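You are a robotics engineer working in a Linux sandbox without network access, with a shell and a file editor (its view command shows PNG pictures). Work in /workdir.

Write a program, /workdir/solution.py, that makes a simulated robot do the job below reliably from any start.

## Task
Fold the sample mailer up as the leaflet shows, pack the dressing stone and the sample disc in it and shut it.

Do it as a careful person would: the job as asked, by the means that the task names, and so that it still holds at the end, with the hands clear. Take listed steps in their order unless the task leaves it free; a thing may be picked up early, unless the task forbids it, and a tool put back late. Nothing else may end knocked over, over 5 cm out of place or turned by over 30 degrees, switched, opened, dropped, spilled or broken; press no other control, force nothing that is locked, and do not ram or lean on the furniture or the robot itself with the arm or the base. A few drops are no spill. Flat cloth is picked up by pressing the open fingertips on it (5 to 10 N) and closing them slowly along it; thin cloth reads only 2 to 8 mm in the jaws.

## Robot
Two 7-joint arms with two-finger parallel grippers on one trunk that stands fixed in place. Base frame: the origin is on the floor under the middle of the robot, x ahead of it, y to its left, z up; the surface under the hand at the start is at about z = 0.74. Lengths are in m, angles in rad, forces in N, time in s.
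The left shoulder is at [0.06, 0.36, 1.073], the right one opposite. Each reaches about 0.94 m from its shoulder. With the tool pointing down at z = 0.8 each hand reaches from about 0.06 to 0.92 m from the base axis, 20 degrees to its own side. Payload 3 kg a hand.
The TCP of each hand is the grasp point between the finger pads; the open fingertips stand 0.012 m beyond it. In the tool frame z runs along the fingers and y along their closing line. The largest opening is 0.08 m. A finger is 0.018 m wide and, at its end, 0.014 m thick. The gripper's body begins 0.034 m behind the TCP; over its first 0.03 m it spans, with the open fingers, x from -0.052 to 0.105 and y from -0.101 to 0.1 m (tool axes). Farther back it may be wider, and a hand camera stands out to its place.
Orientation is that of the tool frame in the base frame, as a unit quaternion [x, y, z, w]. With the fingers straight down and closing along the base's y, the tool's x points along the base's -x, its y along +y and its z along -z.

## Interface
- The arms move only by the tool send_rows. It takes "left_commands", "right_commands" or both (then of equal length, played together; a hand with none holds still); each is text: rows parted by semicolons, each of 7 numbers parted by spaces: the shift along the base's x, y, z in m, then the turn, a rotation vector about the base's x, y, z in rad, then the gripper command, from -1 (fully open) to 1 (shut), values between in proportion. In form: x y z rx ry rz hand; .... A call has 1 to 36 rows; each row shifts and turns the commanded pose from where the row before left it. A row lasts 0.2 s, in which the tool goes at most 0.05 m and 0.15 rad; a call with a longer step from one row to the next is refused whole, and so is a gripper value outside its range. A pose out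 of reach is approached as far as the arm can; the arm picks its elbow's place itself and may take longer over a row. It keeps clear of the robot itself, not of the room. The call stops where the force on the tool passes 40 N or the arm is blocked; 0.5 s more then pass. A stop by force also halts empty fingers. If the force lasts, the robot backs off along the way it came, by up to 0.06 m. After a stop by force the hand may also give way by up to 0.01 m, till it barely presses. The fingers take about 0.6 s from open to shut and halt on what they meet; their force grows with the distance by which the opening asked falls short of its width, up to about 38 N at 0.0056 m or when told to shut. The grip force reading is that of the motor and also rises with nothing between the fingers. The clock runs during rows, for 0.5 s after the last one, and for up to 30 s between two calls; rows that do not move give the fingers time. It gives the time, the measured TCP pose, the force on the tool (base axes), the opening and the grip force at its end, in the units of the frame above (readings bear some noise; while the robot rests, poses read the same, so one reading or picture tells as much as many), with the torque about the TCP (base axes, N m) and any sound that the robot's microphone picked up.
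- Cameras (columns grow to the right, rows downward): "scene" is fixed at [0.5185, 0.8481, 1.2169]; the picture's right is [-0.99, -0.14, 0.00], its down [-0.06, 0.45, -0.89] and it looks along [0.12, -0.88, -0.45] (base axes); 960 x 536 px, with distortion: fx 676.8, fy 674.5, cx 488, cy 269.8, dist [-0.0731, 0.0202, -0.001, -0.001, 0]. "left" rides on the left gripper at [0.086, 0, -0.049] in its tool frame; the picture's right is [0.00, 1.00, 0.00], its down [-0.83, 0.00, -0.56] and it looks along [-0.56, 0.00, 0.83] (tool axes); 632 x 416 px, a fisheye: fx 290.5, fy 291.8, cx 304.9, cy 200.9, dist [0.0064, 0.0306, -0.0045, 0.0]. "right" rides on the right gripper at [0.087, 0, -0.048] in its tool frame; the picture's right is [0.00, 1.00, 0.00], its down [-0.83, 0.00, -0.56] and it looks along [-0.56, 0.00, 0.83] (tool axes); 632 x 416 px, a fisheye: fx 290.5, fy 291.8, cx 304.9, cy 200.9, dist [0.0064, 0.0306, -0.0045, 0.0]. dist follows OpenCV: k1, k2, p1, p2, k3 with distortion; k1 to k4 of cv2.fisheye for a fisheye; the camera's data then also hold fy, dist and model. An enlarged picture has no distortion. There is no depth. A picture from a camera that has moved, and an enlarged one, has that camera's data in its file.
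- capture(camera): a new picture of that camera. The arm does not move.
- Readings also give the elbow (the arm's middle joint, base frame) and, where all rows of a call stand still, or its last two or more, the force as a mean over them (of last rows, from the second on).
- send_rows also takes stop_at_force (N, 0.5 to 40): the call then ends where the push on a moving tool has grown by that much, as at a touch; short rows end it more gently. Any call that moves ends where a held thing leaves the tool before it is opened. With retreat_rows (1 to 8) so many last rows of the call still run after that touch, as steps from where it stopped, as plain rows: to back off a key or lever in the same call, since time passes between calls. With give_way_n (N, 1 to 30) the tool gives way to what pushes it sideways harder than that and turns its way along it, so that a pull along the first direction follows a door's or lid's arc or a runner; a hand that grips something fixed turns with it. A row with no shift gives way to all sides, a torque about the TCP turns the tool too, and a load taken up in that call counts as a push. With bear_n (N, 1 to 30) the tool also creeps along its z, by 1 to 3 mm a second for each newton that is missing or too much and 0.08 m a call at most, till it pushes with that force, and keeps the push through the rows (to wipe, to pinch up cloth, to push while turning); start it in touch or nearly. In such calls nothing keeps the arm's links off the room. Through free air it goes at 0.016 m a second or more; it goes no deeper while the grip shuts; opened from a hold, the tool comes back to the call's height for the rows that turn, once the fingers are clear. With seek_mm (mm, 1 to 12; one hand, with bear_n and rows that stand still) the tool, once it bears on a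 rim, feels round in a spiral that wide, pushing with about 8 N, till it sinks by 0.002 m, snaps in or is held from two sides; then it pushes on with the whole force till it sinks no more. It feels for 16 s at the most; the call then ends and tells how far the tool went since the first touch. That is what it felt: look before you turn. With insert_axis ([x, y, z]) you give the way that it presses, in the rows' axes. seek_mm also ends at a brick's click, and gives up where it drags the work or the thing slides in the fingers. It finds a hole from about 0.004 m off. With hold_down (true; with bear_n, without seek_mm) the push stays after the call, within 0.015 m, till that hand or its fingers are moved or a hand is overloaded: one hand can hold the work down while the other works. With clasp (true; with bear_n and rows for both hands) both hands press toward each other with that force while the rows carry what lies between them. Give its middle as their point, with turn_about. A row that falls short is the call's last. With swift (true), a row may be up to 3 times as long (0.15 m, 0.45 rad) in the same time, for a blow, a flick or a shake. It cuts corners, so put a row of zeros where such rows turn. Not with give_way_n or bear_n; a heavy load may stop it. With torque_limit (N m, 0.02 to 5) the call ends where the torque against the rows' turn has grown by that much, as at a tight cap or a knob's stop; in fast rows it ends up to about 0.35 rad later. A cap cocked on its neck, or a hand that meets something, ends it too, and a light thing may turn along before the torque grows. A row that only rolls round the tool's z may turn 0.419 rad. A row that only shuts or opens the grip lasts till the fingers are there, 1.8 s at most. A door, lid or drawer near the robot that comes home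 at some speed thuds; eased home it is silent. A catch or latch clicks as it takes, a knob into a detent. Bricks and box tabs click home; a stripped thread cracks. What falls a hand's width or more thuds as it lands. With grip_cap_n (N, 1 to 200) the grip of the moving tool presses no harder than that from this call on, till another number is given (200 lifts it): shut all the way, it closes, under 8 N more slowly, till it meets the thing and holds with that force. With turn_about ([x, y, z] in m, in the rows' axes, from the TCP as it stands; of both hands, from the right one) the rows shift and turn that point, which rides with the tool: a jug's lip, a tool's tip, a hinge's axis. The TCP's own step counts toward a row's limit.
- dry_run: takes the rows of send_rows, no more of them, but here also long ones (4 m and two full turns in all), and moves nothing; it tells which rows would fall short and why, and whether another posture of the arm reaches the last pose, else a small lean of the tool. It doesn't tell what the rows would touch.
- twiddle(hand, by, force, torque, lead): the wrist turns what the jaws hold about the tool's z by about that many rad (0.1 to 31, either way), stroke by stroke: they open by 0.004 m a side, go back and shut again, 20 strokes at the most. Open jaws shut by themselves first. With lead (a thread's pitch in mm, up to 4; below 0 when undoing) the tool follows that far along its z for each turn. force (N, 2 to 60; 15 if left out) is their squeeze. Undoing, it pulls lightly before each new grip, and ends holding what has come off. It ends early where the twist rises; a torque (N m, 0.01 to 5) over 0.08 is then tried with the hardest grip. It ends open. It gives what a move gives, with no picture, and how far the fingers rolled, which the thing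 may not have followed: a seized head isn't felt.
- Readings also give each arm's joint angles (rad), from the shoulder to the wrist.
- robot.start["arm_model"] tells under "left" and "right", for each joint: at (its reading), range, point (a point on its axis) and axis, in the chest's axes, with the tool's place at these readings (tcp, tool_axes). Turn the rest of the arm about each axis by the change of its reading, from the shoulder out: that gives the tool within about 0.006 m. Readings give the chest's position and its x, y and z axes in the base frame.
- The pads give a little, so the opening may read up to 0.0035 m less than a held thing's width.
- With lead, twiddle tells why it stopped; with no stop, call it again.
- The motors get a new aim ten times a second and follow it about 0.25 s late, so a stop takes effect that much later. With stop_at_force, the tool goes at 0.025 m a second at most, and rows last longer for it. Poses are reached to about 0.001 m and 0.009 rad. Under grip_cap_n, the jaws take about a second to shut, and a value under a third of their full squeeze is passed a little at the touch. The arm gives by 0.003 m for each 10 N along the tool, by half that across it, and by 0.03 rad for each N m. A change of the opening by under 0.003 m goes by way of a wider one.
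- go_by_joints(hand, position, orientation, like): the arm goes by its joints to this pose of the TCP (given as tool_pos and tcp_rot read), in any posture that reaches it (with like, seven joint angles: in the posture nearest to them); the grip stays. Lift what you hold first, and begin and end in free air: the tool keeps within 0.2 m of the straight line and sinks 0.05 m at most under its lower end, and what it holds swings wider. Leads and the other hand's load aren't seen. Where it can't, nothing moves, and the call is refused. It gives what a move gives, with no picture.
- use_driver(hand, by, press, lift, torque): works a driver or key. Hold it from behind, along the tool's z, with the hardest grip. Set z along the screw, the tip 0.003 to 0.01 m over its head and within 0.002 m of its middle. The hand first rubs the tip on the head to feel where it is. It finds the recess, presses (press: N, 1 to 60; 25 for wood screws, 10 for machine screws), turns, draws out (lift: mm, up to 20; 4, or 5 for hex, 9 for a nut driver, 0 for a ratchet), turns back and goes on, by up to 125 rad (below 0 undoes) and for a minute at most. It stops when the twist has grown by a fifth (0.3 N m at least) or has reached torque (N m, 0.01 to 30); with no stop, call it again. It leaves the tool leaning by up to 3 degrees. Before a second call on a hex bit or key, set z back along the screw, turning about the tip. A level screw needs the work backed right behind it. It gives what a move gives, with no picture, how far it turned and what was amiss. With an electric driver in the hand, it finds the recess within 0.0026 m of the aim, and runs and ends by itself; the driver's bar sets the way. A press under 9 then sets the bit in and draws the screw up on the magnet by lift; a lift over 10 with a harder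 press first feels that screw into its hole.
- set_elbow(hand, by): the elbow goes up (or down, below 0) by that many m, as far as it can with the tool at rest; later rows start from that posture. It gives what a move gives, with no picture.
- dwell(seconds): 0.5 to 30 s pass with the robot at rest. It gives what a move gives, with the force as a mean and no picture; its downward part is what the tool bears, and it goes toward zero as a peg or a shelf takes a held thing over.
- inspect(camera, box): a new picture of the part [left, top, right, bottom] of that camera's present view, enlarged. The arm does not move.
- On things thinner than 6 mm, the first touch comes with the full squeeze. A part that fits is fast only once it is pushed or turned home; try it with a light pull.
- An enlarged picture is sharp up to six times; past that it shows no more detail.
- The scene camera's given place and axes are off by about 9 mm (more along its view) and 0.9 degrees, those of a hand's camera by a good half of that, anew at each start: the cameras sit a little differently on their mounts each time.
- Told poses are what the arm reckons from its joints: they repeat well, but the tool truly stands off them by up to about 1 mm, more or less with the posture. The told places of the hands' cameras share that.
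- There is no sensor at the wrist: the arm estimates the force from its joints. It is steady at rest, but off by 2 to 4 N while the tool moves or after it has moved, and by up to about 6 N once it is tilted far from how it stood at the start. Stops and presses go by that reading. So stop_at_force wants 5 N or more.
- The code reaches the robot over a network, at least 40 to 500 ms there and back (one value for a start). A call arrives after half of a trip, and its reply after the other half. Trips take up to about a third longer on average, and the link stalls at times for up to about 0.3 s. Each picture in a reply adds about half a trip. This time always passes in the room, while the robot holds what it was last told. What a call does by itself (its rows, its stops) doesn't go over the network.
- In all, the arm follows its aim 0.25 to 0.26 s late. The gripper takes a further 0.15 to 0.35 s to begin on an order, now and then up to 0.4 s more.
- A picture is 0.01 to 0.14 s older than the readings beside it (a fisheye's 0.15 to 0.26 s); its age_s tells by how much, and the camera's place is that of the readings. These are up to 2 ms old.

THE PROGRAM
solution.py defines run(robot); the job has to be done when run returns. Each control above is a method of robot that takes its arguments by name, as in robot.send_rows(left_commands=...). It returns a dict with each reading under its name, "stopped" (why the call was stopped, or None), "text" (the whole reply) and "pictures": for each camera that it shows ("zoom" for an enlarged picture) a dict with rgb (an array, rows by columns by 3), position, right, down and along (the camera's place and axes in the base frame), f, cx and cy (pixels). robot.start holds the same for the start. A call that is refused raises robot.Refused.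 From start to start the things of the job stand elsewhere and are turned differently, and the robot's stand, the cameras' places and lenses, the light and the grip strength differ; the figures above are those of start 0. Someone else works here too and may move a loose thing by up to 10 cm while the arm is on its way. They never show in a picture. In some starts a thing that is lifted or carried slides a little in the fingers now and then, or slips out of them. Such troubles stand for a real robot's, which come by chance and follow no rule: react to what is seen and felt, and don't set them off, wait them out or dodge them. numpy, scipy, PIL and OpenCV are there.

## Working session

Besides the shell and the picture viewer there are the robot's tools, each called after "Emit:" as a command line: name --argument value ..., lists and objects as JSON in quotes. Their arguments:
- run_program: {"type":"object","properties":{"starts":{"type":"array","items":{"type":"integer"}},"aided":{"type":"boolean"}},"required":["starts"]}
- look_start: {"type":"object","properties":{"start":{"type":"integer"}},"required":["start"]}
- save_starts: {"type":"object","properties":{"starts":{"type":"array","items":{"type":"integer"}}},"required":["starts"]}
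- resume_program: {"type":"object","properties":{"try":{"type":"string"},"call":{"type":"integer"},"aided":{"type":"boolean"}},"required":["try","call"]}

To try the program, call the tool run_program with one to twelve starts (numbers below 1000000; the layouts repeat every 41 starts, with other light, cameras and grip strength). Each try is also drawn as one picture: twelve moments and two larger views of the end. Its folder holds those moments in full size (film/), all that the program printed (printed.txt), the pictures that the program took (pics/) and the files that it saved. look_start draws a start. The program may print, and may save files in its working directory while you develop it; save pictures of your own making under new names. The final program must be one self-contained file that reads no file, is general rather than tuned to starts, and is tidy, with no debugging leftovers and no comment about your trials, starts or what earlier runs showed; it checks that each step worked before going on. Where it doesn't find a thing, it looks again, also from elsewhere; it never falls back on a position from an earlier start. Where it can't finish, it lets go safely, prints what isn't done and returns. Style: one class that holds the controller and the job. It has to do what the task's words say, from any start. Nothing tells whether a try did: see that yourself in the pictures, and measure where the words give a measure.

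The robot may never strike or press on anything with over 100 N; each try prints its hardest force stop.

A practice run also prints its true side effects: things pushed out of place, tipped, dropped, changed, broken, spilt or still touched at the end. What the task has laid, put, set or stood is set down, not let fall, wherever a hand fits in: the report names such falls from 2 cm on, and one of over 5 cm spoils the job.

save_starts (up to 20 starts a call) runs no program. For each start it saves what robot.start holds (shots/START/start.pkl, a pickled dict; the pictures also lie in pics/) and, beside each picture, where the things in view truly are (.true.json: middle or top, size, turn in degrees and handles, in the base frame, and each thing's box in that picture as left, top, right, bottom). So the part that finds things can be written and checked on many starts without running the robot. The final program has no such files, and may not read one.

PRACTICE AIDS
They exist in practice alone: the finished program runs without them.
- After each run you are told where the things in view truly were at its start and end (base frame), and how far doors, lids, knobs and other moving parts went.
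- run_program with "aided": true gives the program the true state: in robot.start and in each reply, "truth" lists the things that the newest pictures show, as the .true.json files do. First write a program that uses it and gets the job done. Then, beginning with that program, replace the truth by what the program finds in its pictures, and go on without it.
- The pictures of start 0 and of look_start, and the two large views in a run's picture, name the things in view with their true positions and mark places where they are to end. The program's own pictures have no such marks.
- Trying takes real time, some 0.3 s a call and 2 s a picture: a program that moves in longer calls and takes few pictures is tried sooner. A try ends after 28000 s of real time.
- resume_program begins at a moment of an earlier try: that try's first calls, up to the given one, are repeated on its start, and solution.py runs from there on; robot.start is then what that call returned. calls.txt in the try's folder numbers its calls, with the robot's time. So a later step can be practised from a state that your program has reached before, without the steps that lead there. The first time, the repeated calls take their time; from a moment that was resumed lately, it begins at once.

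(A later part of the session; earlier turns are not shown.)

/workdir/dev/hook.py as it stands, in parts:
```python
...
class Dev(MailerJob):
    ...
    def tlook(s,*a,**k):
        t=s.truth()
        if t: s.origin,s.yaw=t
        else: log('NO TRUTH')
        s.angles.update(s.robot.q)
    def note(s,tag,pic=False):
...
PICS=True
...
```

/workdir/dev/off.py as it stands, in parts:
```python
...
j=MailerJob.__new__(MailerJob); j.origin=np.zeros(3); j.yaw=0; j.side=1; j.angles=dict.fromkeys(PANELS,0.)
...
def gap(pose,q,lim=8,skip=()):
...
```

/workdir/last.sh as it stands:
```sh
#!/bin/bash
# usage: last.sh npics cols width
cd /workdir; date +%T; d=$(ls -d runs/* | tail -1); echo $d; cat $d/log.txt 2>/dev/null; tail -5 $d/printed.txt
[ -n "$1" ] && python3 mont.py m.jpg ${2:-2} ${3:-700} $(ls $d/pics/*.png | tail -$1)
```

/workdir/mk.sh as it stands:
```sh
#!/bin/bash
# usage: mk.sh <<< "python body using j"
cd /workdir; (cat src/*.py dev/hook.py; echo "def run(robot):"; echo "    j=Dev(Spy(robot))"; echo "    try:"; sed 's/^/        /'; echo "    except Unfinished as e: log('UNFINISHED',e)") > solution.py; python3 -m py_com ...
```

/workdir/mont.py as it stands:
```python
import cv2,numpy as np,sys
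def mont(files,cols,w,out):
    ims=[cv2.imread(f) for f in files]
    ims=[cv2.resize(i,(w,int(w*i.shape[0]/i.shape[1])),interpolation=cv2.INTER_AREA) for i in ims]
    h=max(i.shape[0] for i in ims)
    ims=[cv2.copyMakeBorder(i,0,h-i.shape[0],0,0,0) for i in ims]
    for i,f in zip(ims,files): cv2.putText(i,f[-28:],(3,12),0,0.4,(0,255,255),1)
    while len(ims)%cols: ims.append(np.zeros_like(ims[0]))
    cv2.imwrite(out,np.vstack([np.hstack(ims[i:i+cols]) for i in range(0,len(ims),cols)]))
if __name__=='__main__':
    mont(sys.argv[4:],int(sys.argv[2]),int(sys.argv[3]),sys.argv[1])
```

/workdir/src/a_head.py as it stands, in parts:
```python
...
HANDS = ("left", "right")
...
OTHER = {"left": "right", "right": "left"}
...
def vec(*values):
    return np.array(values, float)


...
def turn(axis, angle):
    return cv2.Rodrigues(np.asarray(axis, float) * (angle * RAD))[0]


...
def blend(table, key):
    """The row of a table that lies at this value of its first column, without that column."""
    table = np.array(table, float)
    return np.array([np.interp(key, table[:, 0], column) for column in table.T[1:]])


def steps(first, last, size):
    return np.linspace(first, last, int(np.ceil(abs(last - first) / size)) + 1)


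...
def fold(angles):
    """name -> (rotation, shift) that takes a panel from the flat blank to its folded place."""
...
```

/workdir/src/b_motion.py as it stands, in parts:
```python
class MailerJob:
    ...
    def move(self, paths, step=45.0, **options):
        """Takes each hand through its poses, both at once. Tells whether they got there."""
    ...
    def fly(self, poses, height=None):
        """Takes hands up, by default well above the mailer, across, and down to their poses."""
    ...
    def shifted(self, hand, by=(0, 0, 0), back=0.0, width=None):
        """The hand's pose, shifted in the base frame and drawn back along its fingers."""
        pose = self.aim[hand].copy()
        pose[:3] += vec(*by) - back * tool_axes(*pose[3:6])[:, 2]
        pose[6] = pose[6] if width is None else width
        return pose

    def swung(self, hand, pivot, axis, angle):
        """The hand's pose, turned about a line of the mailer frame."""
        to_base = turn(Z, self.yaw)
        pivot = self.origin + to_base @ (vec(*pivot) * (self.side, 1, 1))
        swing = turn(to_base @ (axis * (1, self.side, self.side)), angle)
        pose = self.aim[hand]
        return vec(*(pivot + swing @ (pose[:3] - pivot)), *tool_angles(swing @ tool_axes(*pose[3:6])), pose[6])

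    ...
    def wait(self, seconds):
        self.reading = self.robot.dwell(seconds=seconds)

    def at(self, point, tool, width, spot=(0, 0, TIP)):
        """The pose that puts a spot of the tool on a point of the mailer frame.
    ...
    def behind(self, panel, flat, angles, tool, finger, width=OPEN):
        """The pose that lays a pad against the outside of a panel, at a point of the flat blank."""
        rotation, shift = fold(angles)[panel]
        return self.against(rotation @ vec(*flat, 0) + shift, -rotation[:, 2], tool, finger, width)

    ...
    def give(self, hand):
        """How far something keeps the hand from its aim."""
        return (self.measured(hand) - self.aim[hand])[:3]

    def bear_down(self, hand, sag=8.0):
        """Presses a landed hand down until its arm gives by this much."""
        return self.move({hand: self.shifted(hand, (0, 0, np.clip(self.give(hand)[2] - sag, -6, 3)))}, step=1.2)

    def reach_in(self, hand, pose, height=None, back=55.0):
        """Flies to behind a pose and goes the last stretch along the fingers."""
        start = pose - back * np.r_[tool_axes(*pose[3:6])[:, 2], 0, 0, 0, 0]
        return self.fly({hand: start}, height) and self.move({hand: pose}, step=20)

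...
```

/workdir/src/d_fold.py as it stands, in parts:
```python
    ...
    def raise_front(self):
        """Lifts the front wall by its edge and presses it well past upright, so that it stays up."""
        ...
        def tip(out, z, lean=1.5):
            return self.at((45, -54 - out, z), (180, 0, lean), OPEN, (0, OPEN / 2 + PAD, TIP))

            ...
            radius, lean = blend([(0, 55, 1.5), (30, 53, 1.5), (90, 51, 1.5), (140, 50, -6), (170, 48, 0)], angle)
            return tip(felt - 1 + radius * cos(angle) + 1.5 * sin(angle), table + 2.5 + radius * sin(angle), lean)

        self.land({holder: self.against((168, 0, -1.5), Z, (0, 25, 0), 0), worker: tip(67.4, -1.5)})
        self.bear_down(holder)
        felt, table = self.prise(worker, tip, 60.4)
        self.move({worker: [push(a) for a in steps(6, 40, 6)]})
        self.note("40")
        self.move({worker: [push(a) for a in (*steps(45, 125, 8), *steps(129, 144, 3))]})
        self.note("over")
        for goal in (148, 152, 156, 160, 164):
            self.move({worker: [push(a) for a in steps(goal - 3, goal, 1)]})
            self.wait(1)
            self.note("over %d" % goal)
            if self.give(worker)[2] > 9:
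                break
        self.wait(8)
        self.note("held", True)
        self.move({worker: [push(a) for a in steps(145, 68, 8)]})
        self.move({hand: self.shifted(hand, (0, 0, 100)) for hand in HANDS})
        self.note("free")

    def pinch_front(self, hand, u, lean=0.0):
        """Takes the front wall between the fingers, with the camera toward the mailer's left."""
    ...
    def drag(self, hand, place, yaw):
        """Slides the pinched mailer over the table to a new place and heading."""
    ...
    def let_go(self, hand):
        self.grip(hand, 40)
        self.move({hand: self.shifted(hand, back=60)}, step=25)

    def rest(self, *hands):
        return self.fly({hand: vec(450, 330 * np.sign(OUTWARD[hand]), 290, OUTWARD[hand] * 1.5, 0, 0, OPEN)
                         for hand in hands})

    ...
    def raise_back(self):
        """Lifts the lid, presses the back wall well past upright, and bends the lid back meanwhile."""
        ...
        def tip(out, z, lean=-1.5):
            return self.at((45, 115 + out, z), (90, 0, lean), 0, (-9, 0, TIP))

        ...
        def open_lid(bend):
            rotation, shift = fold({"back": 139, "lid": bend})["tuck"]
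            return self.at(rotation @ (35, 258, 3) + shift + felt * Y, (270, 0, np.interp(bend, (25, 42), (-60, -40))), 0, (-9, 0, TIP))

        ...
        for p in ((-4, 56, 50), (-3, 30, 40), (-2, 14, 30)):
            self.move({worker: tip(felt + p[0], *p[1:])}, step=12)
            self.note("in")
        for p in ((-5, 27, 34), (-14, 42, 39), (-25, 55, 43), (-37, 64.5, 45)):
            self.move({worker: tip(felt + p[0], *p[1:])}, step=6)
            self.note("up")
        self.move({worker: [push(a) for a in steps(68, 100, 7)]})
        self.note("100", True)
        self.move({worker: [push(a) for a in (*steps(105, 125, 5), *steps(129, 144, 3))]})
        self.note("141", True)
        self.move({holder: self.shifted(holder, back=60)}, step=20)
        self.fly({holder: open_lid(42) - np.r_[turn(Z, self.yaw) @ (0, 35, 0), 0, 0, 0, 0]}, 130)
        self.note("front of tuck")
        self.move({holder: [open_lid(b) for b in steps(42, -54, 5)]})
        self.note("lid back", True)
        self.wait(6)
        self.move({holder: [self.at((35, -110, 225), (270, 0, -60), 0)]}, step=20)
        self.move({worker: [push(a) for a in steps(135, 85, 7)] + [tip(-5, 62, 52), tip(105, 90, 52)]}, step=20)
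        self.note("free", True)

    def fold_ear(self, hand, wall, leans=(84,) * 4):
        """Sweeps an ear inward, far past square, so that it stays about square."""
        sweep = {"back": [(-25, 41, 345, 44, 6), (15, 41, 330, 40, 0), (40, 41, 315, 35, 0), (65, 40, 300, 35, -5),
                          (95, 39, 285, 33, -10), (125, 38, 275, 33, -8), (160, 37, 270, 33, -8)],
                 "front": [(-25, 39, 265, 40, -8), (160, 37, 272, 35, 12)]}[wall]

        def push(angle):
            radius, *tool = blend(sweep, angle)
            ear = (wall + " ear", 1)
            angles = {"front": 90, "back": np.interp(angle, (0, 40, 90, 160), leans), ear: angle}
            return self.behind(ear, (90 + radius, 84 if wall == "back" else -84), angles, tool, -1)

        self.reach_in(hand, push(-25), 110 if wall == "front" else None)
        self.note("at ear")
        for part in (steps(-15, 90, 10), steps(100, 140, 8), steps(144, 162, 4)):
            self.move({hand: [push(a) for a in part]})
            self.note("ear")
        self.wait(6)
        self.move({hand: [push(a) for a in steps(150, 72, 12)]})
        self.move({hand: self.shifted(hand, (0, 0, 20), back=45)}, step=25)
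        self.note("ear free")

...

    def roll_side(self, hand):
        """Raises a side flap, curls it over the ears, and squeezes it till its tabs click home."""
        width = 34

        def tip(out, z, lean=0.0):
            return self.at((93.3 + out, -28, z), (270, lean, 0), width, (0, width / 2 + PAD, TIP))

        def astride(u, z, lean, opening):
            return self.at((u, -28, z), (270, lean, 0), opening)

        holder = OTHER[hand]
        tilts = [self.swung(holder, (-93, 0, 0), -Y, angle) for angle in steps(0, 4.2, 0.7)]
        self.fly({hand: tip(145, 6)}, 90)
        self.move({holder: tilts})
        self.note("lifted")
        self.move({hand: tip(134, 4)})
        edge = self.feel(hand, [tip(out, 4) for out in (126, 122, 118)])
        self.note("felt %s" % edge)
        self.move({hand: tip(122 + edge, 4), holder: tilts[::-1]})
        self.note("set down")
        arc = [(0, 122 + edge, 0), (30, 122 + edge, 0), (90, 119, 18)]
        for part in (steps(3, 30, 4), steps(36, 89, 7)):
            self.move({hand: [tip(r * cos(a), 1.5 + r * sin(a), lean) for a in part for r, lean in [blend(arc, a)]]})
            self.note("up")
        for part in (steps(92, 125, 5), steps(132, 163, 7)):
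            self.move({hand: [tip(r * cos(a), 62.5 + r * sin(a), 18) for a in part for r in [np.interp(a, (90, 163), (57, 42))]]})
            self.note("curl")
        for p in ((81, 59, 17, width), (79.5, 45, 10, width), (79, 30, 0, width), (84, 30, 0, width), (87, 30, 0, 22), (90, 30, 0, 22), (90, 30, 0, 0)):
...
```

```bash
cd /workdir && ./last.sh 1 1 800
```

```text
17:43:52
runs/038_start16
#6 edge table 0.1 felt -0.5 t=46  d=[-0.3  1.3] -0.6 tilt0 |l e=[-0.9 -2.5  0. ] F=[ 0 -6  1] |r e=[-1.  -0.6  7.9] F=[ 2  5 21]
#7 up t=49 front=22 Ro=-3 Rt=3 Ri=4 d=[0.3 8.6] -2.4 tilt4 |l e=[-2.1 -5.2 -0.2] F=[ -3 -10  -1] lw=78.5 |r e=[-1.6  1.   7.8] F=[ 1  7 22]
#8 released t=50 front=6 d=[-0.6  8. ] -2.3 tilt0 |r e=[-1.5  0.8  7.8] F=[ 0  7 22]
#10 probe 53.81747374867937 t=54 front=6 d=[-0.6  8.4] -2.5 tilt0 |l e=[-0.7 -3.2 -0.3] F=[ 1 -8  1] lw=78.9 |r e=[-1.6  0.8  7.8] F=[ 0  6 22]
#11 40 t=56 front=38 d=[-0.6 10.7] -3.1 tilt0 |l e=[-0.9 -3.7  0.5] F=[  0 -10   3] lw=78.5 |r e=[-1.4  1.1  7.8] F=[ 0  7 21]
#12 over t=60 front=139 Rfe=-4 Lfe=-4 d=[-0.7 11.2] -3.3 tilt0 |l e=[ 1.  -0.1  3.3] F=[ 4 -6  8] |r e=[-1.3  1.1  7.8] F=[-1  6 22]
#14 over 148 t=63 front=142 Rfe=-12 Lfe=-12 d=[-0.7 11.2] -3.3 tilt0 |l e=[0.7 0.3 3.6] F=[ 3 -4  8] |r e=[-1.3  1.1  7.8] F=[ 0  7 22]
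#16 over 152 t=66 front=146 Rfe=-20 Lfe=-20 d=[-0.7 11.2] -3.2 tilt0 |l e=[0.7 0.6 4.2] F=[ 6 -4 10] |r e=[-1.4  1.   7.8] F=[ 0  7 22]
#18 over 156 t=68 front=149 Rfe=-28 Lfe=-28 d=[-0.7 11.2] -3.2 tilt0 |l e=[0.5 0.7 4.4] F=[ 5 -4 12] |r e=[-1.5  1.   7.8] F=[ 0  7 21]
#20 over 160 t=71 front=151 Rfe=-37 Lfe=-37 d=[-0.7 11.2] -3.3 tilt0 |l e=[0.6 0.5 5.4] F=[ 6 -5 14] |r e=[-1.5  1.   7.8] F=[ 0  7 21]
#22 over 164 t=74 front=156 Rfe=-54 Lfe=-54 d=[-0.7 11.2] -3.2 tilt0 |l e=[0.9 1.1 4.9] F=[ 5 -3 10] |r e=[-1.5  1.   7.8] F=[ 0  7 21]
#23 held t=83 front=158 Rfe=-63 Lfe=-63 d=[-0.7 11.2] -3.2 tilt0 |l e=[0.8 1.4 3.9] F=[ 3 -1  8] |r e=[-1.5  0.9  7.8] F=[ 0  7 21]
#27 free t=87 front=94 Rfe=-34 Lfe=-34 d=[-0.1  9.9] -2.8 tilt0
```

```bash
cd /workdir && cat > /tmp/t.py <<'E'
exec(open('dev/off.py').read())
sweep=[(-25, 41, 345, 44, 6), (15, 41, 330, 40, 0), (40, 41, 315, 35, 0), (65, 40, 300, 35, -5),(95, 39, 285, 33, -10), (125, 38, 275, 33, -8), (160, 37, 270, 33, -8)]
for b in (78,86):
  for a in (-40,-25,-10,15,40,65,95):
    r,*tool=blend(sweep,a); q={'front':90,'back':b,'lid':-9,('back ear',1):a}
    p=j.behind(('back ear',1),(90+r,84),q,tool,-1); q[('back ear',1)]=max(a,-15)
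    print(b,a,p,gap(p,q,12))
E
python3 /tmp/t.py; cat dev/opt3.py | head -40; cat runs/032_start16/log.txt
```

```text
78 -40 [107.3  54.4  39.  345.   44.    6.   80. ] block/Rw:-4 body/Rw:-1 cam/Ri:2 any/table:3 body/Rbe:10 wrist/Rw:11
78 -25 [117.4  46.3  40.7 345.   44.    6.   80. ] block/Rw:2 cam/Ri:5 any/table:5 pad-1/Rbe:8 body/Rw:9 fin-1/Rbe:11
78 -10 [120.3  36.9  44.1 339.4  42.5   3.8  80. ] pad-1/Rbe:2 fin-1/Rbe:5 block/Rw:8 cam/Ri:10
78 15 [117.5  18.7  49.9 330.   40.    0.   80. ] pad-1/Rbe:2 fin-1/Rbe:5
78 40 [103.9   9.2  57.7 315.   35.    0.   80. ] pad-1/Rbe:2 fin-1/Rbe:8
78 65 [ 85.8   4.5  62.8 300.   35.   -5.   80. ] pad-1/Rbe:1 fin-1/Rbe:9
78 95 [ 63.5   6.2  65.8 285.   33.  -10.   80. ] pad-1/Rbe:2 fin-1/Rbe:10
86 -40 [107.5  50.8  45.  345.   44.    6.   80. ] block/Rw:-13 body/Rw:-5 cam/Ri:6 wrist/Rw:9 any/table:9
86 -25 [117.5  42.5  45.5 345.   44.    6.   80. ] block/Rw:-6 body/Rw:6 cam/Ri:7 pad-1/Rbe:8 any/table:10 fin-1/Rbe:10
86 -10 [120.4  32.7  47.5 339.4  42.5   3.8  80. ] block/Rw:0 pad-1/Rbe:1 fin-1/Rbe:4 body/Rw:11 cam/Ri:12
86 15 [117.8  15.7  50.3 330.   40.    0.   80. ] pad-1/Rbe:1 fin-1/Rbe:6 block/Rw:10
86 40 [104.4   5.3  55.7 315.   35.    0.   80. ] pad-1/Rbe:1 fin-1/Rbe:8 block/Rw:9 pad+1/front:11
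86 65 [ 85.7  -0.3  59.  300.   35.   -5.   80. ] pad-1/Rbe:1 fin-1/Rbe:9
86 95 [ 63.5   1.3  60.8 285.   33.  -10.   80. ] pad-1/Rbe:2 fin-1/Rbe:9
from model import *
import itertools
H=(A(-60,-54,52),hand(180,30,180),3); HS=skin(*H)
def state(e): return {'front':90,'back':np.interp(e,[0,15,90,155],[82,88,82,68]),'lid':6,('back ear',1):e}
n=('back ear',1); ES=(-10,15,40,65,95,125,158); f=int(sys.argv[1])
C=np.arange(0,360,15);LX=np.arange(0,61,10);LY=np.arange(-40,41,10); S=np.zeros((2,len(ES),len(C),len(LX),len(LY)))
for ie,e in enumerate(ES):
  q=state(max(e,0)); Re,t=place(state(e))[n]
  P=cloud(q,skip=[n]); P=np.vstack([P[(P[:,2]>4)&(P[:,0]>-100)][::3],HS[::2]]); E=cloud(q,[n])
  for io,ic,ix,iy in itertools.product(range(2),range(len(C)),range(len(LX)),range(len(LY))):
    cam,lx,ly,o=C[ic],LX[ix],LY[iy],80*io; R=hand(cam,np.hypot(lx,ly),np.arctan2(ly,lx)/D)
    p=touching(Re@A(90+np.interp(e,[40,125],[41,37]),54+30,0)+t,-Re[:,2],R,o,f)
    S[io,ie,ic,ix,iy]=min(clear(p,R,o,P)-1.5,3*(clear(p,R,o,E,(-f,))-1.5)+14,min(v[:,2].min() for v in verts(p,R,o))-3)
from scipy.ndimage import maximum_filter
for io in(0,1):
  B=[S[io,0]]
  for ie in range(1,len(ES)): B.append(np.minimum(S[io,ie],maximum_filter(B[-1],3,mode=('wrap','nearest','nearest'))))
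  m=S[io].min(0); i=np.unravel_index(m.argmax(),m.shape); print(f,io,'const',C[i[0]],LX[i[1]],LY[i[2]],np.round(S[io][(slice(None),*i)],1))
  for ic in range(len(C)):
    if B[-1][ic].max()<5: continue
    i=(ic,*np.unravel_index(B[-1][ic].argmax(),m.shape[1:])); path=[i]
    for ie in range(len(ES)-2,-1,-1):
        nb=[((i[0]+a)%len(C),i[1]+b,i[2]+c,abs(a)+abs(b)+abs(c)) for a,b,c in itertools.product((0,-1,1),repeat=3) if 0<=i[1]+b<len(LX) and 0<=i[2]+c<len(LY)]
        i=max(nb,key=lambda j:min(B[ie][j[:3]],B[-1][ic].max())-0.3*j[3])[:3]; path.append(i)
    print('  ',' '.join(f'({C[j[0]]},{LX[j[1]]},{LY[j[2]]}){S[(io,k,*j)]:.0f}' for k,j in enumerate(path[::-1])))
#5 pinched t=158 front=90 back=74 lid=-9 d=[ 0.8 -0.3] -0.1 tilt0 |r e=[ 0.  -0.4  0.9] F=[2 3 4] rw=2.7
#9 A t=167 front=90 back=71 lid=-9 d=[ 0.  -0.6] 0.1 tilt0 |r e=[-0.3 -0.4  1.6] F=[ 4 -1  4] rw=2.7
#11 borne t=169 front=90 back=71 lid=-9 d=[-0.  -0.1] -0.0 tilt0 |r e=[-0.3 -0.   7.5] F=[ 4 -4 19] rw=2.7
#13 at ear t=173 front=90 back=71 lid=-9 d=[0.  0.1] 0.0 tilt0 |r e=[-0.4  0.1  7.5] F=[ 2 -3 18] rw=2.7
#15 ear t=177 front=90 back=77 lid=-9 Lbe=90 d=[-0.2 -0.3] 0.3 tilt0 |r e=[-0.4  0.1  7.4] F=[ 3 -4 19] rw=2.7
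#16 ear t=179 front=90 back=64 lid=-9 Lbe=138 d=[-0.  -0.1] 0.2 tilt0 |r e=[-0.6  0.2  7.6] F=[ 4 -3 17] rw=2.7
#17 ear t=180 front=90 back=60 lid=-9 Lbe=160 d=[-0.1 -0.2] 0.2 tilt0 |r e=[-0.6  0.1  7.6] F=[ 5 -3 18] rw=2.7
#21 ear free t=191 front=90 back=61 lid~-9 Lbe=94 d=[-0.2 -0.1] 0.2 tilt0 |r e=[-0.7  0.3  7.5] F=[ 3  0 17] rw=2.7
#23 at ear t=194 front=90 back=61 lid~-9 Lbe=94 d=[-0.3 -0.1] 0.1 tilt0 |r e=[-0.7  0.3  7.4] F=[ 2 -1 16] rw=2.7
#25 ear t=197 front=90 back=61 lid~-9 Lfe=89 Lbe=94 d=[0.2 1. ] -0.4 tilt0 |r e=[-0.8  0.6  7.4] F=[ 1 -2 16] rw=2.7
#26 ear t=199 front=90 back=61 lid=-9 Lfe=142 Lbe=94 d=[0.1 1. ] -0.3 tilt0 |r e=[-0.7  0.5  7.4] F=[ 2 -1 17] rw=2.7
#27 ear t=201 front=90 back=61 lid=-9 Lfe=163 Lbe=94 d=[0.  0.9] -0.2 tilt0 |r e=[-0.8  0.5  7.3] F=[ 2 -1 18] rw=2.7
#31 ear free t=211 front=90 back=61 lid~-9 Lfe=96 Lbe=94 d=[-0.   0.8] -0.1 tilt0 |r e=[-0.8  0.6  7.2] F=[ 3 -1 18] rw=2.7
```

```bash
cd /workdir && cat > /tmp/t.py <<'E'
exec(open('dev/off.py').read())
sweep=[(-35, 50, 358, 40, -3), (-10,43,345,40,-2),(15, 41, 330, 40, -2), (40, 41, 315, 35, -2), (65, 40, 300, 35, -5),(95, 39, 285, 33, -10), (125, 38, 275, 33, -8), (160, 37, 270, 33, -8)]
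for b,l in ((70,-25),(86,-9),(92,0)):
  for a in (-35,-22,-10,15,40,65,95,125,160):
    r,*tool=blend(sweep,a); q={'front':90,'back':np.interp(a,(-35,0,40,90,160),(80,84,84,82,66)),'lid':l,('back ear',1):a}
    p=j.behind(('back ear',1),(90+r,84),q,tool,-1); q[('back ear',1)]=max(a,-22); q['back']=b if a<100 else q['back']
    print(b,a,p,gap(p,q,10))
sweep=[(-35, 42, 265, 40, -8), (-15, 39, 265, 40, -8), (160, 37, 272, 35, 12)]
for a in (-35,-22,-10,15,40,65,95,125,160):
    r,*tool=blend(sweep,a); q={'front':90,'back':70,'lid':-9,('back ear',1):95,('front ear',1):a}
    p=j.behind(('front ear',1),(90+r,-84),q,tool,-1); q[('front ear',1)]=max(a,-22)
    print(a,p,gap(p,q,10))
E
python3 /tmp/t.py; cat runs/030_start16/log.txt; cat runs/033_start16/log.txt | head -40
```

```text
70 -35 [123.1  53.2  26.5 358.   40.   -3.   80. ] any/table:-1 body/Rw:6 body/Rfe:6 pad-1/Rbe:7 cam/Ri:8 pad+1/Ro:9 fin-1/Rbe:9
70 -22 [124.7  42.4  33.2 351.2  40.   -2.5  80. ] pad-1/Rbe:-3 fin-1/Rbe:-1 any/table:5 cam/Ri:9
70 -10 [123.5  32.4  38.9 345.   40.   -2.   80. ] pad-1/Rbe:-4 fin-1/Rbe:-2
70 15 [117.2  15.8  48.9 330.   40.   -2.   80. ] pad-1/Rbe:-4 fin-1/Rbe:-1
70 40 [103.9   5.7  55.2 315.   35.   -2.   80. ] pad-1/Rbe:-2 fin-1/Rbe:3
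70 65 [ 85.7   1.4  60.5 300.   35.   -5.   80. ] pad-1/Rbe:-1 fin-1/Rbe:6
70 95 [ 63.5   4.4  64.1 285.   33.  -10.   80. ] pad-1/Rbe:2 fin-1/Rbe:10
70 125 [ 43.1  18.1  70.  275.   33.   -8.   80. ] pad-1/Rbe:2 fin-1/Rbe:9
70 160 [ 23.   41.4  68.4 270.   33.   -8.   80. ] pad-1/Rbe:2 fin-1/Rbe:8
86 -35 [123.1  53.2  26.5 358.   40.   -3.   80. ] block/Rw:-2 any/table:-1 body/Rfe:6 cam/Ri:8 pad+1/Ro:9
86 -22 [124.7  42.4  33.2 351.2  40.   -2.5  80. ] block/Rw:4 any/table:5 pad-1/Rbe:6 cam/Ri:9 fin-1/Rbe:9
86 -10 [123.5  32.4  38.9 345.   40.   -2.   80. ] pad-1/Rbe:4 fin-1/Rbe:7 block/Rw:7
86 15 [117.2  15.8  48.9 330.   40.   -2.   80. ] pad-1/Rbe:2 fin-1/Rbe:6
86 40 [103.9   5.7  55.2 315.   35.   -2.   80. ] pad-1/Rbe:2 fin-1/Rbe:8
86 65 [ 85.7   1.4  60.5 300.   35.   -5.   80. ] pad-1/Rbe:2 fin-1/Rbe:10
86 95 [ 63.5   4.4  64.1 285.   33.  -10.   80. ] pad-1/Rbe:2 fin-1/Rbe:9
86 125 [ 43.1  18.1  70.  275.   33.   -8.   80. ] pad-1/Rbe:2 fin-1/Rbe:9
86 160 [ 23.   41.4  68.4 270.   33.   -8.   80. ] pad-1/Rbe:2 fin-1/Rbe:8
92 -35 [123.1  53.2  26.5 358.   40.   -3.   80. ] block/Rw:-11 any/table:-1 body/Rfe:6 cam/Ri:8 pad+1/Ro:9
92 -22 [124.7  42.4  33.2 351.2  40.   -2.5  80. ] block/Rw:-11 any/table:5 pad-1/Rbe:8 cam/Ri:9
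92 -10 [123.5  32.4  38.9 345.   40.   -2.   80. ] block/Rw:-7 pad-1/Rbe:6 body/Rw:9 fin-1/Rbe:10
92 15 [117.2  15.8  48.9 330.   40.   -2.   80. ] block/Rw:-3 pad-1/Rbe:4 fin-1/Rbe:9
92 40 [103.9   5.7  55.2 315.   35.   -2.   80. ] block/Rw:-2 pad-1/Rbe:4 body/Rw:6
92 65 [ 85.7   1.4  60.5 300.   35.   -5.   80. ] block/Rw:-0 pad-1/Rbe:3 block/lid:8 body/Rw:9
92 95 [ 63.5   4.4  64.1 285.   33.  -10.   80. ] block/Rw:-1 block/lid:1 pad-1/Rbe:2 fin-1/Rbe:8
92 125 [ 43.1  18.1  70.  275.   33.   -8.   80. ] pad-1/Rbe:2 fin-1/Rbe:9
92 160 [ 23.   41.4  68.4 270.   33.   -8.   80. ] pad-1/Rbe:2 block/lid:7 fin-1/Rbe:8
-35 [ 83.5 -89.2  65.6 265.   40.   -8.   80. ] fin-1/Rfe:10
-22 [ 89.9 -80.   65.6 265.   40.   -8.   80. ] fin-1/Rfe:1 pad-1/Rfe:1
-10 [ 94.  -70.4  65.5 265.2  39.9  -7.4  80. ] fin-1/Rfe:1 pad-1/Rfe:2
15 [ 97.8 -55.1  65.  266.2  39.1  -4.6  80. ] pad-1/Rfe:2 fin-1/Rfe:4
40 [ 95.1 -38.5  64.5 267.2  38.4  -1.7  80. ] pad-1/Rfe:3 fin-1/Rfe:7
65 [ 84.4 -23.3  64.  268.2  37.7   1.1  80. ] pad-1/Rfe:2 fin-1/Rfe:9
95 [ 63.9 -13.4  63.5 269.4  36.9   4.6  80. ] pad-1/Rfe:2
125 [ 45.1 -13.2  62.9 270.6  36.    8.   80. ] pad-1/Rfe:2 fin-1/Rfe:8
160 [ 24.5 -26.4  62.4 272.   35.   12.   80. ] pad-1/Rfe:2 fin-1/Rfe:6
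#6 edge table 0.3 felt -0.2 t=90 front=83 d=[-0.3 -0.8] 0.4 tilt0 |l e=[ 0.1 -0.3  7.9] F=[ 3 -1 18] |r e=[-0.3  2.8  0.2] F=[0 8 0]
#7 up t=95 front=83 lid=32 tuck=11 d=[-0.4 -4. ] 1.0 tilt0 |l e=[-0.2 -1.1  7.8] F=[ 3 -4 18] |r e=[-0.9  3.5  0.6] F=[-1 11  2]
#8 released t=96 front=83 lid=8 d=[-0.5 -3.7] 0.8 tilt0 |l e=[-0.4 -1.   7.8] F=[ 3 -3 19]
#9 probe 154.9267472124256 t=99 front=83 lid=8 d=[-0.6 -4.2] 1.1 tilt0 |l e=[-0.5 -1.1  7.8] F=[ 3 -4 19] |r e=[-1.4  3.8  0. ] F=[-1 12 -1]
#10 lift t=100 front=83 lid=19 d=[-0.6 -4.1] 1.0 tilt0 |l e=[-0.5 -1.2  7.8] F=[ 3 -3 19] |r e=[-0.8  1.6  0. ] F=[-1  7  0]
#11 lift t=102 front=83 back=6 lid=25 tuck=3 d=[-0.7 -4.1] 1.0 tilt0 |l e=[-0.5 -1.1  7.8] F=[ 3 -4 18] |r e=[-0.3  1.   0.4] F=[ 0  6 -2]
#12 lift t=104 front=83 back=11 lid=30 tuck=4 d=[-0.8 -4.2] 1.0 tilt0 |l e=[-0.6 -1.1  7.8] F=[ 2 -4 18] |r e=[0.  0.5 0.6] F=[ 2  4 -2]
#13 lift t=106 front=83 back=5 lid=86 tuck=2 d=[-0.9 -4.7] 1.2 tilt0 |l e=[-0.7 -1.   7.8] F=[ 1  0 19]
#14 in t=108 front=83 lid=94 d=[-0.8 -4.7] 1.2 tilt0 |l e=[-0.7 -0.8  7.8] F=[ 2  0 18]
#15 in t=109 front=83 lid=94 d=[-0.8 -4.7] 1.2 tilt0 |l e=[-0.7 -0.7  7.8] F=[ 1  0 18] |r e=[0.4 1.7 0.8] F=[0 6 0]
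#16 in t=110 front=83 lid=96 d=[-0.7 -4.9] 1.3 tilt0 |l e=[-0.7 -0.8  7.7] F=[ 2  0 18] |r e=[-0.4  1.1  0.4] F=[3 5 1]
#17 up t=111 front=83 back=10 lid=83 d=[-0.8 -6.4] 1.8 tilt0 |l e=[-0.7 -1.1  7.7] F=[ 2 -2 19] |r e=[-1.   2.6 -0.9] F=[ 0  8 -4]
#18 up t=112 front=83 back=24 lid=83 d=[-0.3 -8.6] 2.0 tilt1 |l e=[-1.2 -1.9  8. ] F=[ 1 -1 19] |r e=[-0.8  2.7 -0.5] F=[-1  9 -2]
#19 up t=113 front=83 back=42 lid=73 d=[-0.5 -8.6] 2.1 tilt1 |l e=[-1.2 -1.9  8. ] F=[ 1 -3 19] |r e=[-0.6  2.  -0.1] F=[ 0  6 -2]
#20 up t=114 front=83 back=55 lid=67 d=[-0.9 -8.7] 2.2 tilt0 |l e=[-1.3 -1.8  8. ] F=[ 2 -3 18] |r e=[-0.6  1.1 -0.2] F=[ 0  6 -3]
#21 100 t=116 front=83 back=92 lid=57 d=[-0.7 -8.8] 2.2 tilt0 |l e=[-1.2 -1.8  8. ] F=[ 1 -2 18] |r e=[0.9 0.6 2.4] F=[6 5 4]
#24 141 t=119 front=70 back=137 lid=31 Rbe=-2 Lbe=-2 d=[-0.7 -8.7] 2.2 tilt0 |l e=[-1.3 -1.8  8. ] F=[ 1 -2 18] |r e=[0.1 1.7 3.4] F=[2 5 7]
#27 front of tuck t=126 front=68 back=138 lid=30 Rbe=-5 Lbe=-5 d=[-0.7 -9.8] 2.2 tilt0 |r e=[0.  0.1 3.1] F=[2 5 5]
#28 lid back t=131 front=68 back=137 lid=-53 tuck=-2 Rbe=-4 Lbe=-4 d=[ -0.6 -10.7] 2.4 tilt0 |r e=[0.  0.3 3.2] F=[2 6 5]
#32 free t=143 front=68 back=78 lid=-9 d=[ -3.4 -31.3] -3.2 tilt0
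#9 swapped t=225 front=90 back=61 Lfe=96 Lbe=94 d=[0.6 0.7] -0.0 tilt0 |l e=[-0.6  0.6  5.9] F=[-1 -5 18] lw=2.7
#11 at ear t=230 front=90 back=61 Lfe=96 Lbe=94 d=[0.6 1. ] -0.1 tilt0 |l e=[-0.5  0.7  5.8] F=[-1 -4 15] lw=2.7 |r e=[1.5 0.3 0.8] F=[ 6 -1  1]
#12 ear t=234 front=90 back=76 lid=-9 Rbe=92 Lfe=96 Lbe=94 d=[1. 0.] -0.5 tilt0 |l e=[-0.4  0.7  5.8] F=[-1 -4 13] lw=2.7
#13 ear t=235 front=90 back=64 lid=-9 Rbe=139 Lfe=96 Lbe=94 d=[0.5 0.8] -0.1 tilt0 |l e=[-0.4  0.9  5.7] F=[ 0 -4 16] lw=2.7 |r e=[ 1.  -1.3  0.2] F=[ 5 -2 -2]
#14 ear t=237 front=90 back=60 lid=-9 Rbe=161 Lfe=96 Lbe=94 d=[0.5 1.1] -0.0 tilt0 |l e=[-0.4  1.   5.7] F=[-1 -4 14] lw=2.7
#17 ear free t=247 front=90 back=61 lid~-9 Rbe=94 Lfe=96 Lbe=94 d=[0.6 1.1] -0.1 tilt0 |l e=[-0.1  1.2  5.7] F=[ 0 -3 15] lw=2.7
#19 at ear t=250 front=90 back=61 lid~-9 Rbe=94 Lfe=96 Lbe=94 d=[0.7 1.1] -0.1 tilt0 |l e=[-0.   1.3  5.7] F=[-1 -4 14] lw=2.7
#20 ear t=253 front=90 back=61 lid~-9 Rfe=89 Rbe=94 Lfe=96 Lbe=94 d=[0.2 2.2] 0.5 tilt0 |l e=[-0.   1.5  5.6] F=[ 1 -1 12] lw=2.7
#21 ear t=255 front=90 back=61 lid=-9 Rfe=143 Rbe=94 Lfe=96 Lbe=94 d=[0.6 1.3] -0.2 tilt0 |l e=[-0.   1.3  5.5] F=[-1 -1 10] lw=2.7
#22 ear t=257 front=90 back=61 lid=-9 Rfe=165 Rbe=94 Lfe=96 Lbe=94 d=[0.9 1. ] -0.4 tilt0 |l e=[-0.   1.2  5.5] F=[ 0 -3 13] lw=2.7
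#25 ear free t=267 front=90 back=61 lid~-9 Rfe=97 Rbe=94 Lfe=96 Lbe=94 d=[1.  0.9] -0.4 tilt0 |l e=[0.1 1.3 5.2] F=[-1 -2 13] lw=2.7
#28 stood t=277 front=90 back=82 lid=-17 Rfe=97 Rbe=94 Rw=-10 Lfe=96 Lbe=94 d=[-0.4 -0.1] -0.4 tilt0 |l e=[-1.5  1.   4.9] F=[-3 -4 12] lw=2.7 |r e=[3.3 0.8 2.5] F=[7 0 3]
#29 ready t=279 front=90 back=78 lid~-17 Rfe=97 Rbe=94 Lfe=96 Lbe=94 d=[-0.2 -0.1] -0.3 tilt0 |l e=[-1.4  1.   4.8] F=[-2 -3 11] lw=2.7
#35 edge table -0.1 felt 0.5 t=289 front=90 back=77 lid=-14 Rfe=97 Rbe~94 Lfe=96 Lbe=94 d=[-0.4  1.1] -0.1 tilt0 |l e=[-1.   0.9  4.5] F=[-1 -3 13] lw=2.7 |r e=[ 3.5 -0.9 -0.1] F=[ 8  0 -2]
#36 up t=292 front=90 back=77 lid~-14 Rfe=97 Rbe=94 Rt=14 Ri=22 Lfe=96 Lbe=94 d=[-1.5  1.6] -0.0 tilt0 |l e=[-2.2  1.3  4.3] F=[-4 -2 11] lw=2.7 |r e=[ 3.9 -0.4  1.3] F=[12 -1  2]
#37 released t=294 front=90 back=77 lid=-14 Rfe=97 Rbe~94 Ri=6 Lfe=96 Lbe=94 d=[-0.6  1. ] -0.2 tilt0 |l e=[-1.7  1.3  4.3] F=[-2 -2 11] lw=2.7
#38 probe 64.0106853594205 t=296 front=90 back=77 lid=-14 Rfe=97 Rbe~94 Ri=6 Lfe=96 Lbe=94 d=[-0.9  1.4] -0.2 tilt0 |l e=[-1.8  1.4  4.3] F=[-2 -1 11] lw=2.7 |r e=[ 4.5 -0.4 -0.3] F=[11 -1  0]
#39 inner up t=299 front=90 back=77 lid~-14 Rfe=97 Rbe=94 Rt=9 Ri=105 Lfe=96 Lbe=94 d=[-1.9  1.8] -0.0 tilt0 |l e=[-2.6  1.6  4.2] F=[-4 -3 11] lw=2.7
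#41 curl t=301 front=90 back=77 lid~-14 Rfe=97 Rbe=94 Ro=28 Rt=10 Ri=100 Lfe=96 Lbe=94 d=[-1.4  2. ] -0.0 tilt0 |l e=[-2.   1.6  4.2] F=[-3 -2 13] lw=2.7
#43 curl t=304 front=90 back=77 lid~-14 Rfe=97 Rbe=94 Ro=30 Rt=10 Ri=113 Lfe=96 Lbe=94 d=[-1.   1.8] -0.1 tilt0 |l e=[-1.8  1.6  4.2] F=[-2 -2 10] lw=2.7 |r e=[ 0.7 -0.6 -0. ] F=[ 4 -3 -2]
#45 down t=305 front=90 back=77 lid~-14 Rfe=97 Rbe=94 Ro=26 Rt=9 Ri=125 Lfe=96 Lbe=94 d=[-0.9  1.8] -0.1 tilt0 |l e=[-1.7  1.5  4.2] F=[-3 -2 11] lw=2.7
#47 down t=306 front=90 back=77 lid~-14 Rfe=97 Rbe=94 Ro=23 Rt=9 Ri=136 Lfe=96 Lbe=94 d=[-0.8  1.8] -0.1 tilt0 |l e=[-1.7  1.6  4.1] F=[-3 -1 11] lw=2.7
#48 down t=308 front=90 back=77 lid~-14 Rfe=97 Rbe=94 Ro=20 Rt=9 Ri=148 Lfe=96 Lbe=94 d=[-0.8  1.8] -0.1 tilt0 |l e=[-1.9  1.6  4.4] F=[-3 -2 12] lw=2.7
#50 down t=309 front=90 back=77 lid~-14 Rfe=97 Rbe=94 Ro=12 Rt=8 Ri=148 Lfe=96 Lbe=94 d=[-0.7  1.8] -0.1 tilt0 |l e=[-1.9  1.6  4.4] F=[-3 -3 10] lw=2.7
#51 down t=310 front=90 back=77 lid~-14 Rfe=97 Rbe=94 Ro=16 Rt=8 Ri=149 Lfe=96 Lbe=94 d=[-0.7  1.8] -0.1 tilt0 |l e=[-1.8  1.6  4.4] F=[-2 -1  9] lw=2.7
#52 down t=311 front=90 back=77 lid~-14 Rfe=97 Rbe=94 Ro=12 Rt=8 Ri=149 Lfe=96 Lbe=94 d=[-0.6  1.8] -0.1 tilt0 |l e=[-1.8  1.6  4.4] F=[-3 -2  9] lw=2.7
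#53 down t=312 front=90 back=76 lid~-14 Rfe=90 Rbe=94 Ro=13 Rt=7 Ri=150 Lfe=96 Lbe=94 d=[-0.4  1.6] -0.2 tilt0 |l e=[-0.9  1.5  4.6] F=[-1 -2 10] lw=2.7 rw=2.7
#57 side free t=316 front=90 back=76 lid~-14 Rfe=90 Rbe=94 Ro=11 Ri=88 Lfe=96 Lbe=94 d=[0.3 1.5] -0.2 tilt0 |l e=[-0.5  1.4  4.6] F=[-1  0 10] lw=2.7
```

```bash
cd /workdir && python3 - <<'E'
s=open('src/d_fold.py').read()
a=s.index('        self.note("over")\n'); b=s.index('        self.move({hand: self.shifted(hand, (0, 0, 100)) for hand in HANDS})')
s=s[:a]+'''        self.wait(10)
        self.note("over")
        self.move({worker: [push(a) for a in steps(145, 72, 8)]})
'''+s[b:]
s=s.replace("(*steps(45, 125, 8), *steps(129, 144, 3))","(*steps(45, 125, 8), *steps(129, 148, 2.5))")
s=s.replace("(*steps(105, 125, 5), *steps(129, 144, 3))","(*steps(105, 125, 5), *steps(129, 155, 2))")
s=s.replace('fold({"back": 139, "lid": bend})','fold({"back": 147, "lid": bend - 8})')
s=s.replace("[push(a) for a in steps(135, 85, 7)]","[push(a) for a in steps(145, 85, 7)]")
a=s.index('        sweep = {"back"'); b=s.index('    def roll_side')
s=s[:a]+'''        sweep = {"back": [(-35, 50, 38, 358, 40, -3), (-10, 43, 36, 345, 40, -2), (15, 41, 30, 330, 40, -2),
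                          (40, 41, 30, 315, 35, -2), (65, 40, 30, 300, 35, -5), (95, 39, 30, 285, 33, -10),
                          (125, 38, 30, 275, 33, -8), (160, 37, 30, 270, 33, -8)],
                 "front": [(-35, 42, 30, 265, 40, -8), (-15, 39, 30, 265, 40, -8), (160, 37, 30, 272, 35, 12)]}[wall]

        def push(angle):
            out, up, *tool = blend(sweep, angle)
            ear = (wall + " ear", 1)
            angles = {"front": 90, "back": np.interp(angle, (-35, 0, 90, 160), (78, 84, 83, 66)), ear: angle}
            return self.behind(ear, (90 + out, (54 + up) * (1 if wall == "back" else -1)), angles, tool, -1)

        if wall == "back":
            over = push(-35) + vec(0, 0, 28, 0, 0, 0, 0)
            self.fly({hand: over - np.r_[turn(Z, self.yaw) @ (0, 60, 0), 0, 0, 0, 0]}, 130)
            self.move({hand: [over, push(-35)]}, step=12)
        else:
            self.reach_in(hand, push(-30), 110)
        self.note("at ear")
        for part in (steps(-25, 90, 10), steps(100, 140, 8), steps(144, 158, 4)):
            self.move({hand: [push(a) for a in part]})
        self.wait(5)
        self.note("ear")
        self.move({hand: [push(a) for a in steps(150, 72, 12)]})
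        self.move({hand: self.shifted(hand, (0, 0, 20), back=45)}, step=25)
        self.note("ear free")

    def stand_back(self, hand):
        """Pushes a wing of the lid forward, which brings the back wall upright."""
        def pose(*point):
            return self.at(point, (0, 48, 0), 0)

        self.move({hand: [pose(175, -20, 130), pose(175, 90, 130), pose(165, 170, 88), pose(115, 170, 88)]})
        self.move({hand: [pose(115, 100, 98), pose(115, 66, 114), pose(115, 100, 114)]}, step=9)
        self.move({hand: [pose(175, 100, 130), pose(185, 0, 130)]})
        self.note("stood")

'''+s[b:]
s=s.replace("def fold_ear(self, hand, wall, leans=(84,) * 4):","def fold_ear(self, hand, wall):")
s=s.replace('''        tilts = [self.swung(holder, (-93, 0, 0), -Y, angle) for angle in steps(0, 4.2, 0.7)]
        self.fly({hand: tip(145, 6)}, 90)
        self.move({holder: tilts})
''','''        sag = self.give(holder)[2] - 1.5
        lifts = [self.swung(holder, (0, -54, 0), X, min(height / 2, 9)) + vec(0, 0, sag + height, 0, 0, 0, 0)
                 for height in (0, 1.5, 3, 5, 8, 11, 14, 17, 20)]
        self.fly({hand: tip(145, 6)}, 90)
        self.move({holder: lifts})
''').replace('''holder: tilts[::-1]})
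''','''holder: lifts[::-1]})
        self.bear_down(holder)
''')
s=s.replace('''    def rest(self''','''    def hand_over(self, hand):
        """Lets this hand take over holding the box down by its front wall."""
        self.side = 1 if hand == "left" else -1
        self.pinch_front(hand, -60, 30)
        self.bear_down(hand)
        self.move({OTHER[hand]: self.shifted(OTHER[hand], self.give(OTHER[hand]))}, step=3)
        self.let_go(OTHER[hand])
        self.bear_down(hand)

    def rest(self''')
open('src/d_fold.py','w').write(s)
E
./mk.sh <<'E'
global PICS; PICS=False
j.robot.capture(camera='scene'); j.tlook(); j.raise_front()
j.tlook(); j.rest(*HANDS); j.raise_back(); j.tlook(); j.rest('left'); j.side=-1; j.pinch_front('right',-60,30); j.drag('right',(560,0),-90); j.bear_down('right'); j.note('A')
j.fold_ear('left','back'); j.fold_ear('left','front'); j.tlook(); j.hand_over('left'); j.note('swapped'); j.tlook(); j.quiet=[('front ear',-1),('back ear',-1)]
j.fold_ear('right','back'); j.fold_ear('right','front'); j.stand_back('right'); j.tlook(); PICS=True
j.roll_side('right'); j.robot.capture(camera='right')
E
```

```text
(no output)
```

Emit:
resume_program --try "026_start16" --call 15 --aided true

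```text
start 16: the program crashed; ended at 72 s after 20 calls; force stops 0; side effects: sample box front is still touched; sample box right inner is still touched; picture: runs/039_start16/film.png
truly, at the start (base frame, m): sample mailer middle [0.529, 0.054, 0.741], turned -108.0 degrees; dressing stone middle [0.575, -0.263, 0.748], turned 28.0 degrees; sample mailer inside top [0.533, 0.053, 0.743], turned -108.0 degrees; sample disc middle [0.755, 0.285, 0.748], turned 93.0 degrees; sample mailer right inner wall middle [0.471, -0.128, 0.741], turned to 0.0 degrees (shut 90.0, open 0.0); sample mailer right wall top middle [0.481, -0.096, 0.741], turned to 0.0 degrees (shut 90.0, open 0.0); sample mailer left front ear middle [0.485, 0.188, 0.741], turned to -0.0 degrees (shut 90.0, open 0.0); sample mailer right outer wall middle [0.492, -0.064, 0.741], turned to -0.0 degrees (shut 90.0, open 0.0); sample mailer right back ear middle [0.574, -0.079, 0.741], turned to 0.0 degrees (shut 90.0, open 0.0); sample mailer left wall top middle [0.577, 0.205, 0.741], turned to 0.0 degrees (shut 90.0, open 0.0); sample mailer left inner wall middle [0.588, 0.236, 0.741], turned to 0.0 degrees (shut 90.0, open 0.0); sample mailer left outer wall middle [0.567, 0.172, 0.741], turned to -0.0 degrees (shut 90.0, open 0.0); sample mailer right front ear middle [0.416, -0.029, 0.741], turned to -0.0 degrees (shut 90.0, open 0.0); sample mailer right lid wing middle [0.658, -0.096, 0.741], turned to 0.0 degrees (shut 90.0, open 0.0); sample mailer front wall middle [0.449, 0.08, 0.741], turned to 0.0 degrees (shut 90.0, open 0.0); sample mailer left back ear middle [0.643, 0.137, 0.741], turned to 0.0 degrees (shut 90.0, open 0.0)
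truly, at the end (base frame, m): sample mailer middle [0.583, -0.012, 0.742], turned -179.0 degrees; sample mailer inside top [0.583, -0.016, 0.743], turned -179.0 degrees; sample mailer right wall top middle [0.425, -0.016, 0.741], turned to -0.6 degrees (shut 90.0, open 0.0); sample mailer right inner wall middle [0.392, -0.016, 0.741], turned to 0.7 degrees (shut 90.0, open 0.0); sample mailer right outer wall middle [0.459, -0.015, 0.742], turned to -0.1 degrees (shut 90.0, open 0.0); sample mailer front wall middle [0.582, 0.072, 0.742], turned to -0.1 degrees (shut 90.0, open 0.0); sample mailer right front ear middle [0.468, 0.068, 0.742], turned to 0.1 degrees (shut 90.0, open 0.0); sample mailer right back ear middle [0.471, -0.098, 0.742], turned to 0.1 degrees (shut 90.0, open 0.0); sample mailer left front ear middle [0.695, 0.073, 0.742], turned to 0.5 degrees (shut 90.0, open 0.0); sample mailer right lid wing middle [0.482, -0.182, 0.742], turned to 0.1 degrees (shut 90.0, open 0.0); sample mailer back wall middle [0.585, -0.097, 0.742], turned to -0.1 degrees (shut 90.0, open 0.0); sample mailer left outer wall middle [0.707, -0.01, 0.742], turned to -0.1 degrees (shut 90.0, open 0.0); sample mailer lid middle [0.587, -0.18, 0.742], turned to 0.1 degrees (shut 90.0, open 0.0); sample mailer left wall top middle [0.741, -0.009, 0.742], turned to 0.2 degrees (shut 90.0, open 0.0); sample mailer left inner wall middle [0.774, -0.009, 0.742], turned to 0.1 degrees (shut 90.0, open 0.0); sample mailer left back ear middle [0.699, -0.093, 0.742], turned to 1.2 degrees (shut 90.0, open 0.0)
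truly, parts that move: sample mailer right inner wall turns from 90 (shut) to 0 (open) degrees: 0 at the start, 0 to 0.7 on the way, 0.7 at the end; sample mailer right wall top turns from 90 (shut) to 0 (open) degrees: 0 at the start, -0.6 to 0 on the way, -0.6 at the end; sample mailer left front ear turns from 90 (shut) to 0 (open) degrees: -0 at the start, -0 to 0.5 on the way, 0.5 at the end; sample mailer right outer wall turns from 90 (shut) to 0 (open) degrees: -0 at the start, -0.4 to -0 on the way, -0.1 at the end; sample mailer right back ear turns from 90 (shut) to 0 (open) degrees: 0 at the start, 0 to 0.1 on the way, 0.1 at the end; sample mailer left wall top turns from 90 (shut) to 0 (open) degrees: 0 at the start, 0 to 0.2 on the way, 0.2 at the end; sample mailer left inner wall turns from 90 (shut) to 0 (open) degrees: 0 at the start, 0 to 0.1 on the way, 0.1 at the end; sample mailer left outer wall turns from 90 (shut) to 0 (open) degrees: -0 at the start, -0.1 to 0.7 on the way, -0.1 at the end
Traceback (most recent call last):
  File "solution.py", line 602, in run
    j.robot.capture(camera='scene'); j.tlook(); j.raise_front()
                                                ~~~~~~~~~~~~~^^
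  File "solution.py", line 319, in raise_front
    felt, table = self.prise(worker, tip, 60.4)
                  ~~~~~~~~~~^^^^^^^^^^^^^^^^^^^
  File "solution.py", line 291, in prise
    self.note("edge table %.1f felt %.1f" % (table, edge - length))
                                                    ~~~~~^~~~~~~~
TypeError: unsupported operand type(s) for -: 'NoneType' and 'float'
```

```bash
cd /workdir && ./last.sh 2 2 700 | grep -v -E " (lift|in|edge|released|probe|40) "
```

```text
17:47:56
runs/039_start16
#7 up t=50  d=[0.  3.5] -1.0 tilt0 |r e=[-0.5 -0.1  7.9] F=[ 2  6 22]
#13 up t=62  d=[0.1 6.1] -1.7 tilt0 |r e=[-0.8  0.8  7.8] F=[ 2  7 22]
                  ~~~~~~~~~~^^^^^^^^^^^^^^^^^^^
                                                    ~~~~~^~~~~~~~
TypeError: unsupported operand type(s) for -: 'NoneType' and 'float'
```

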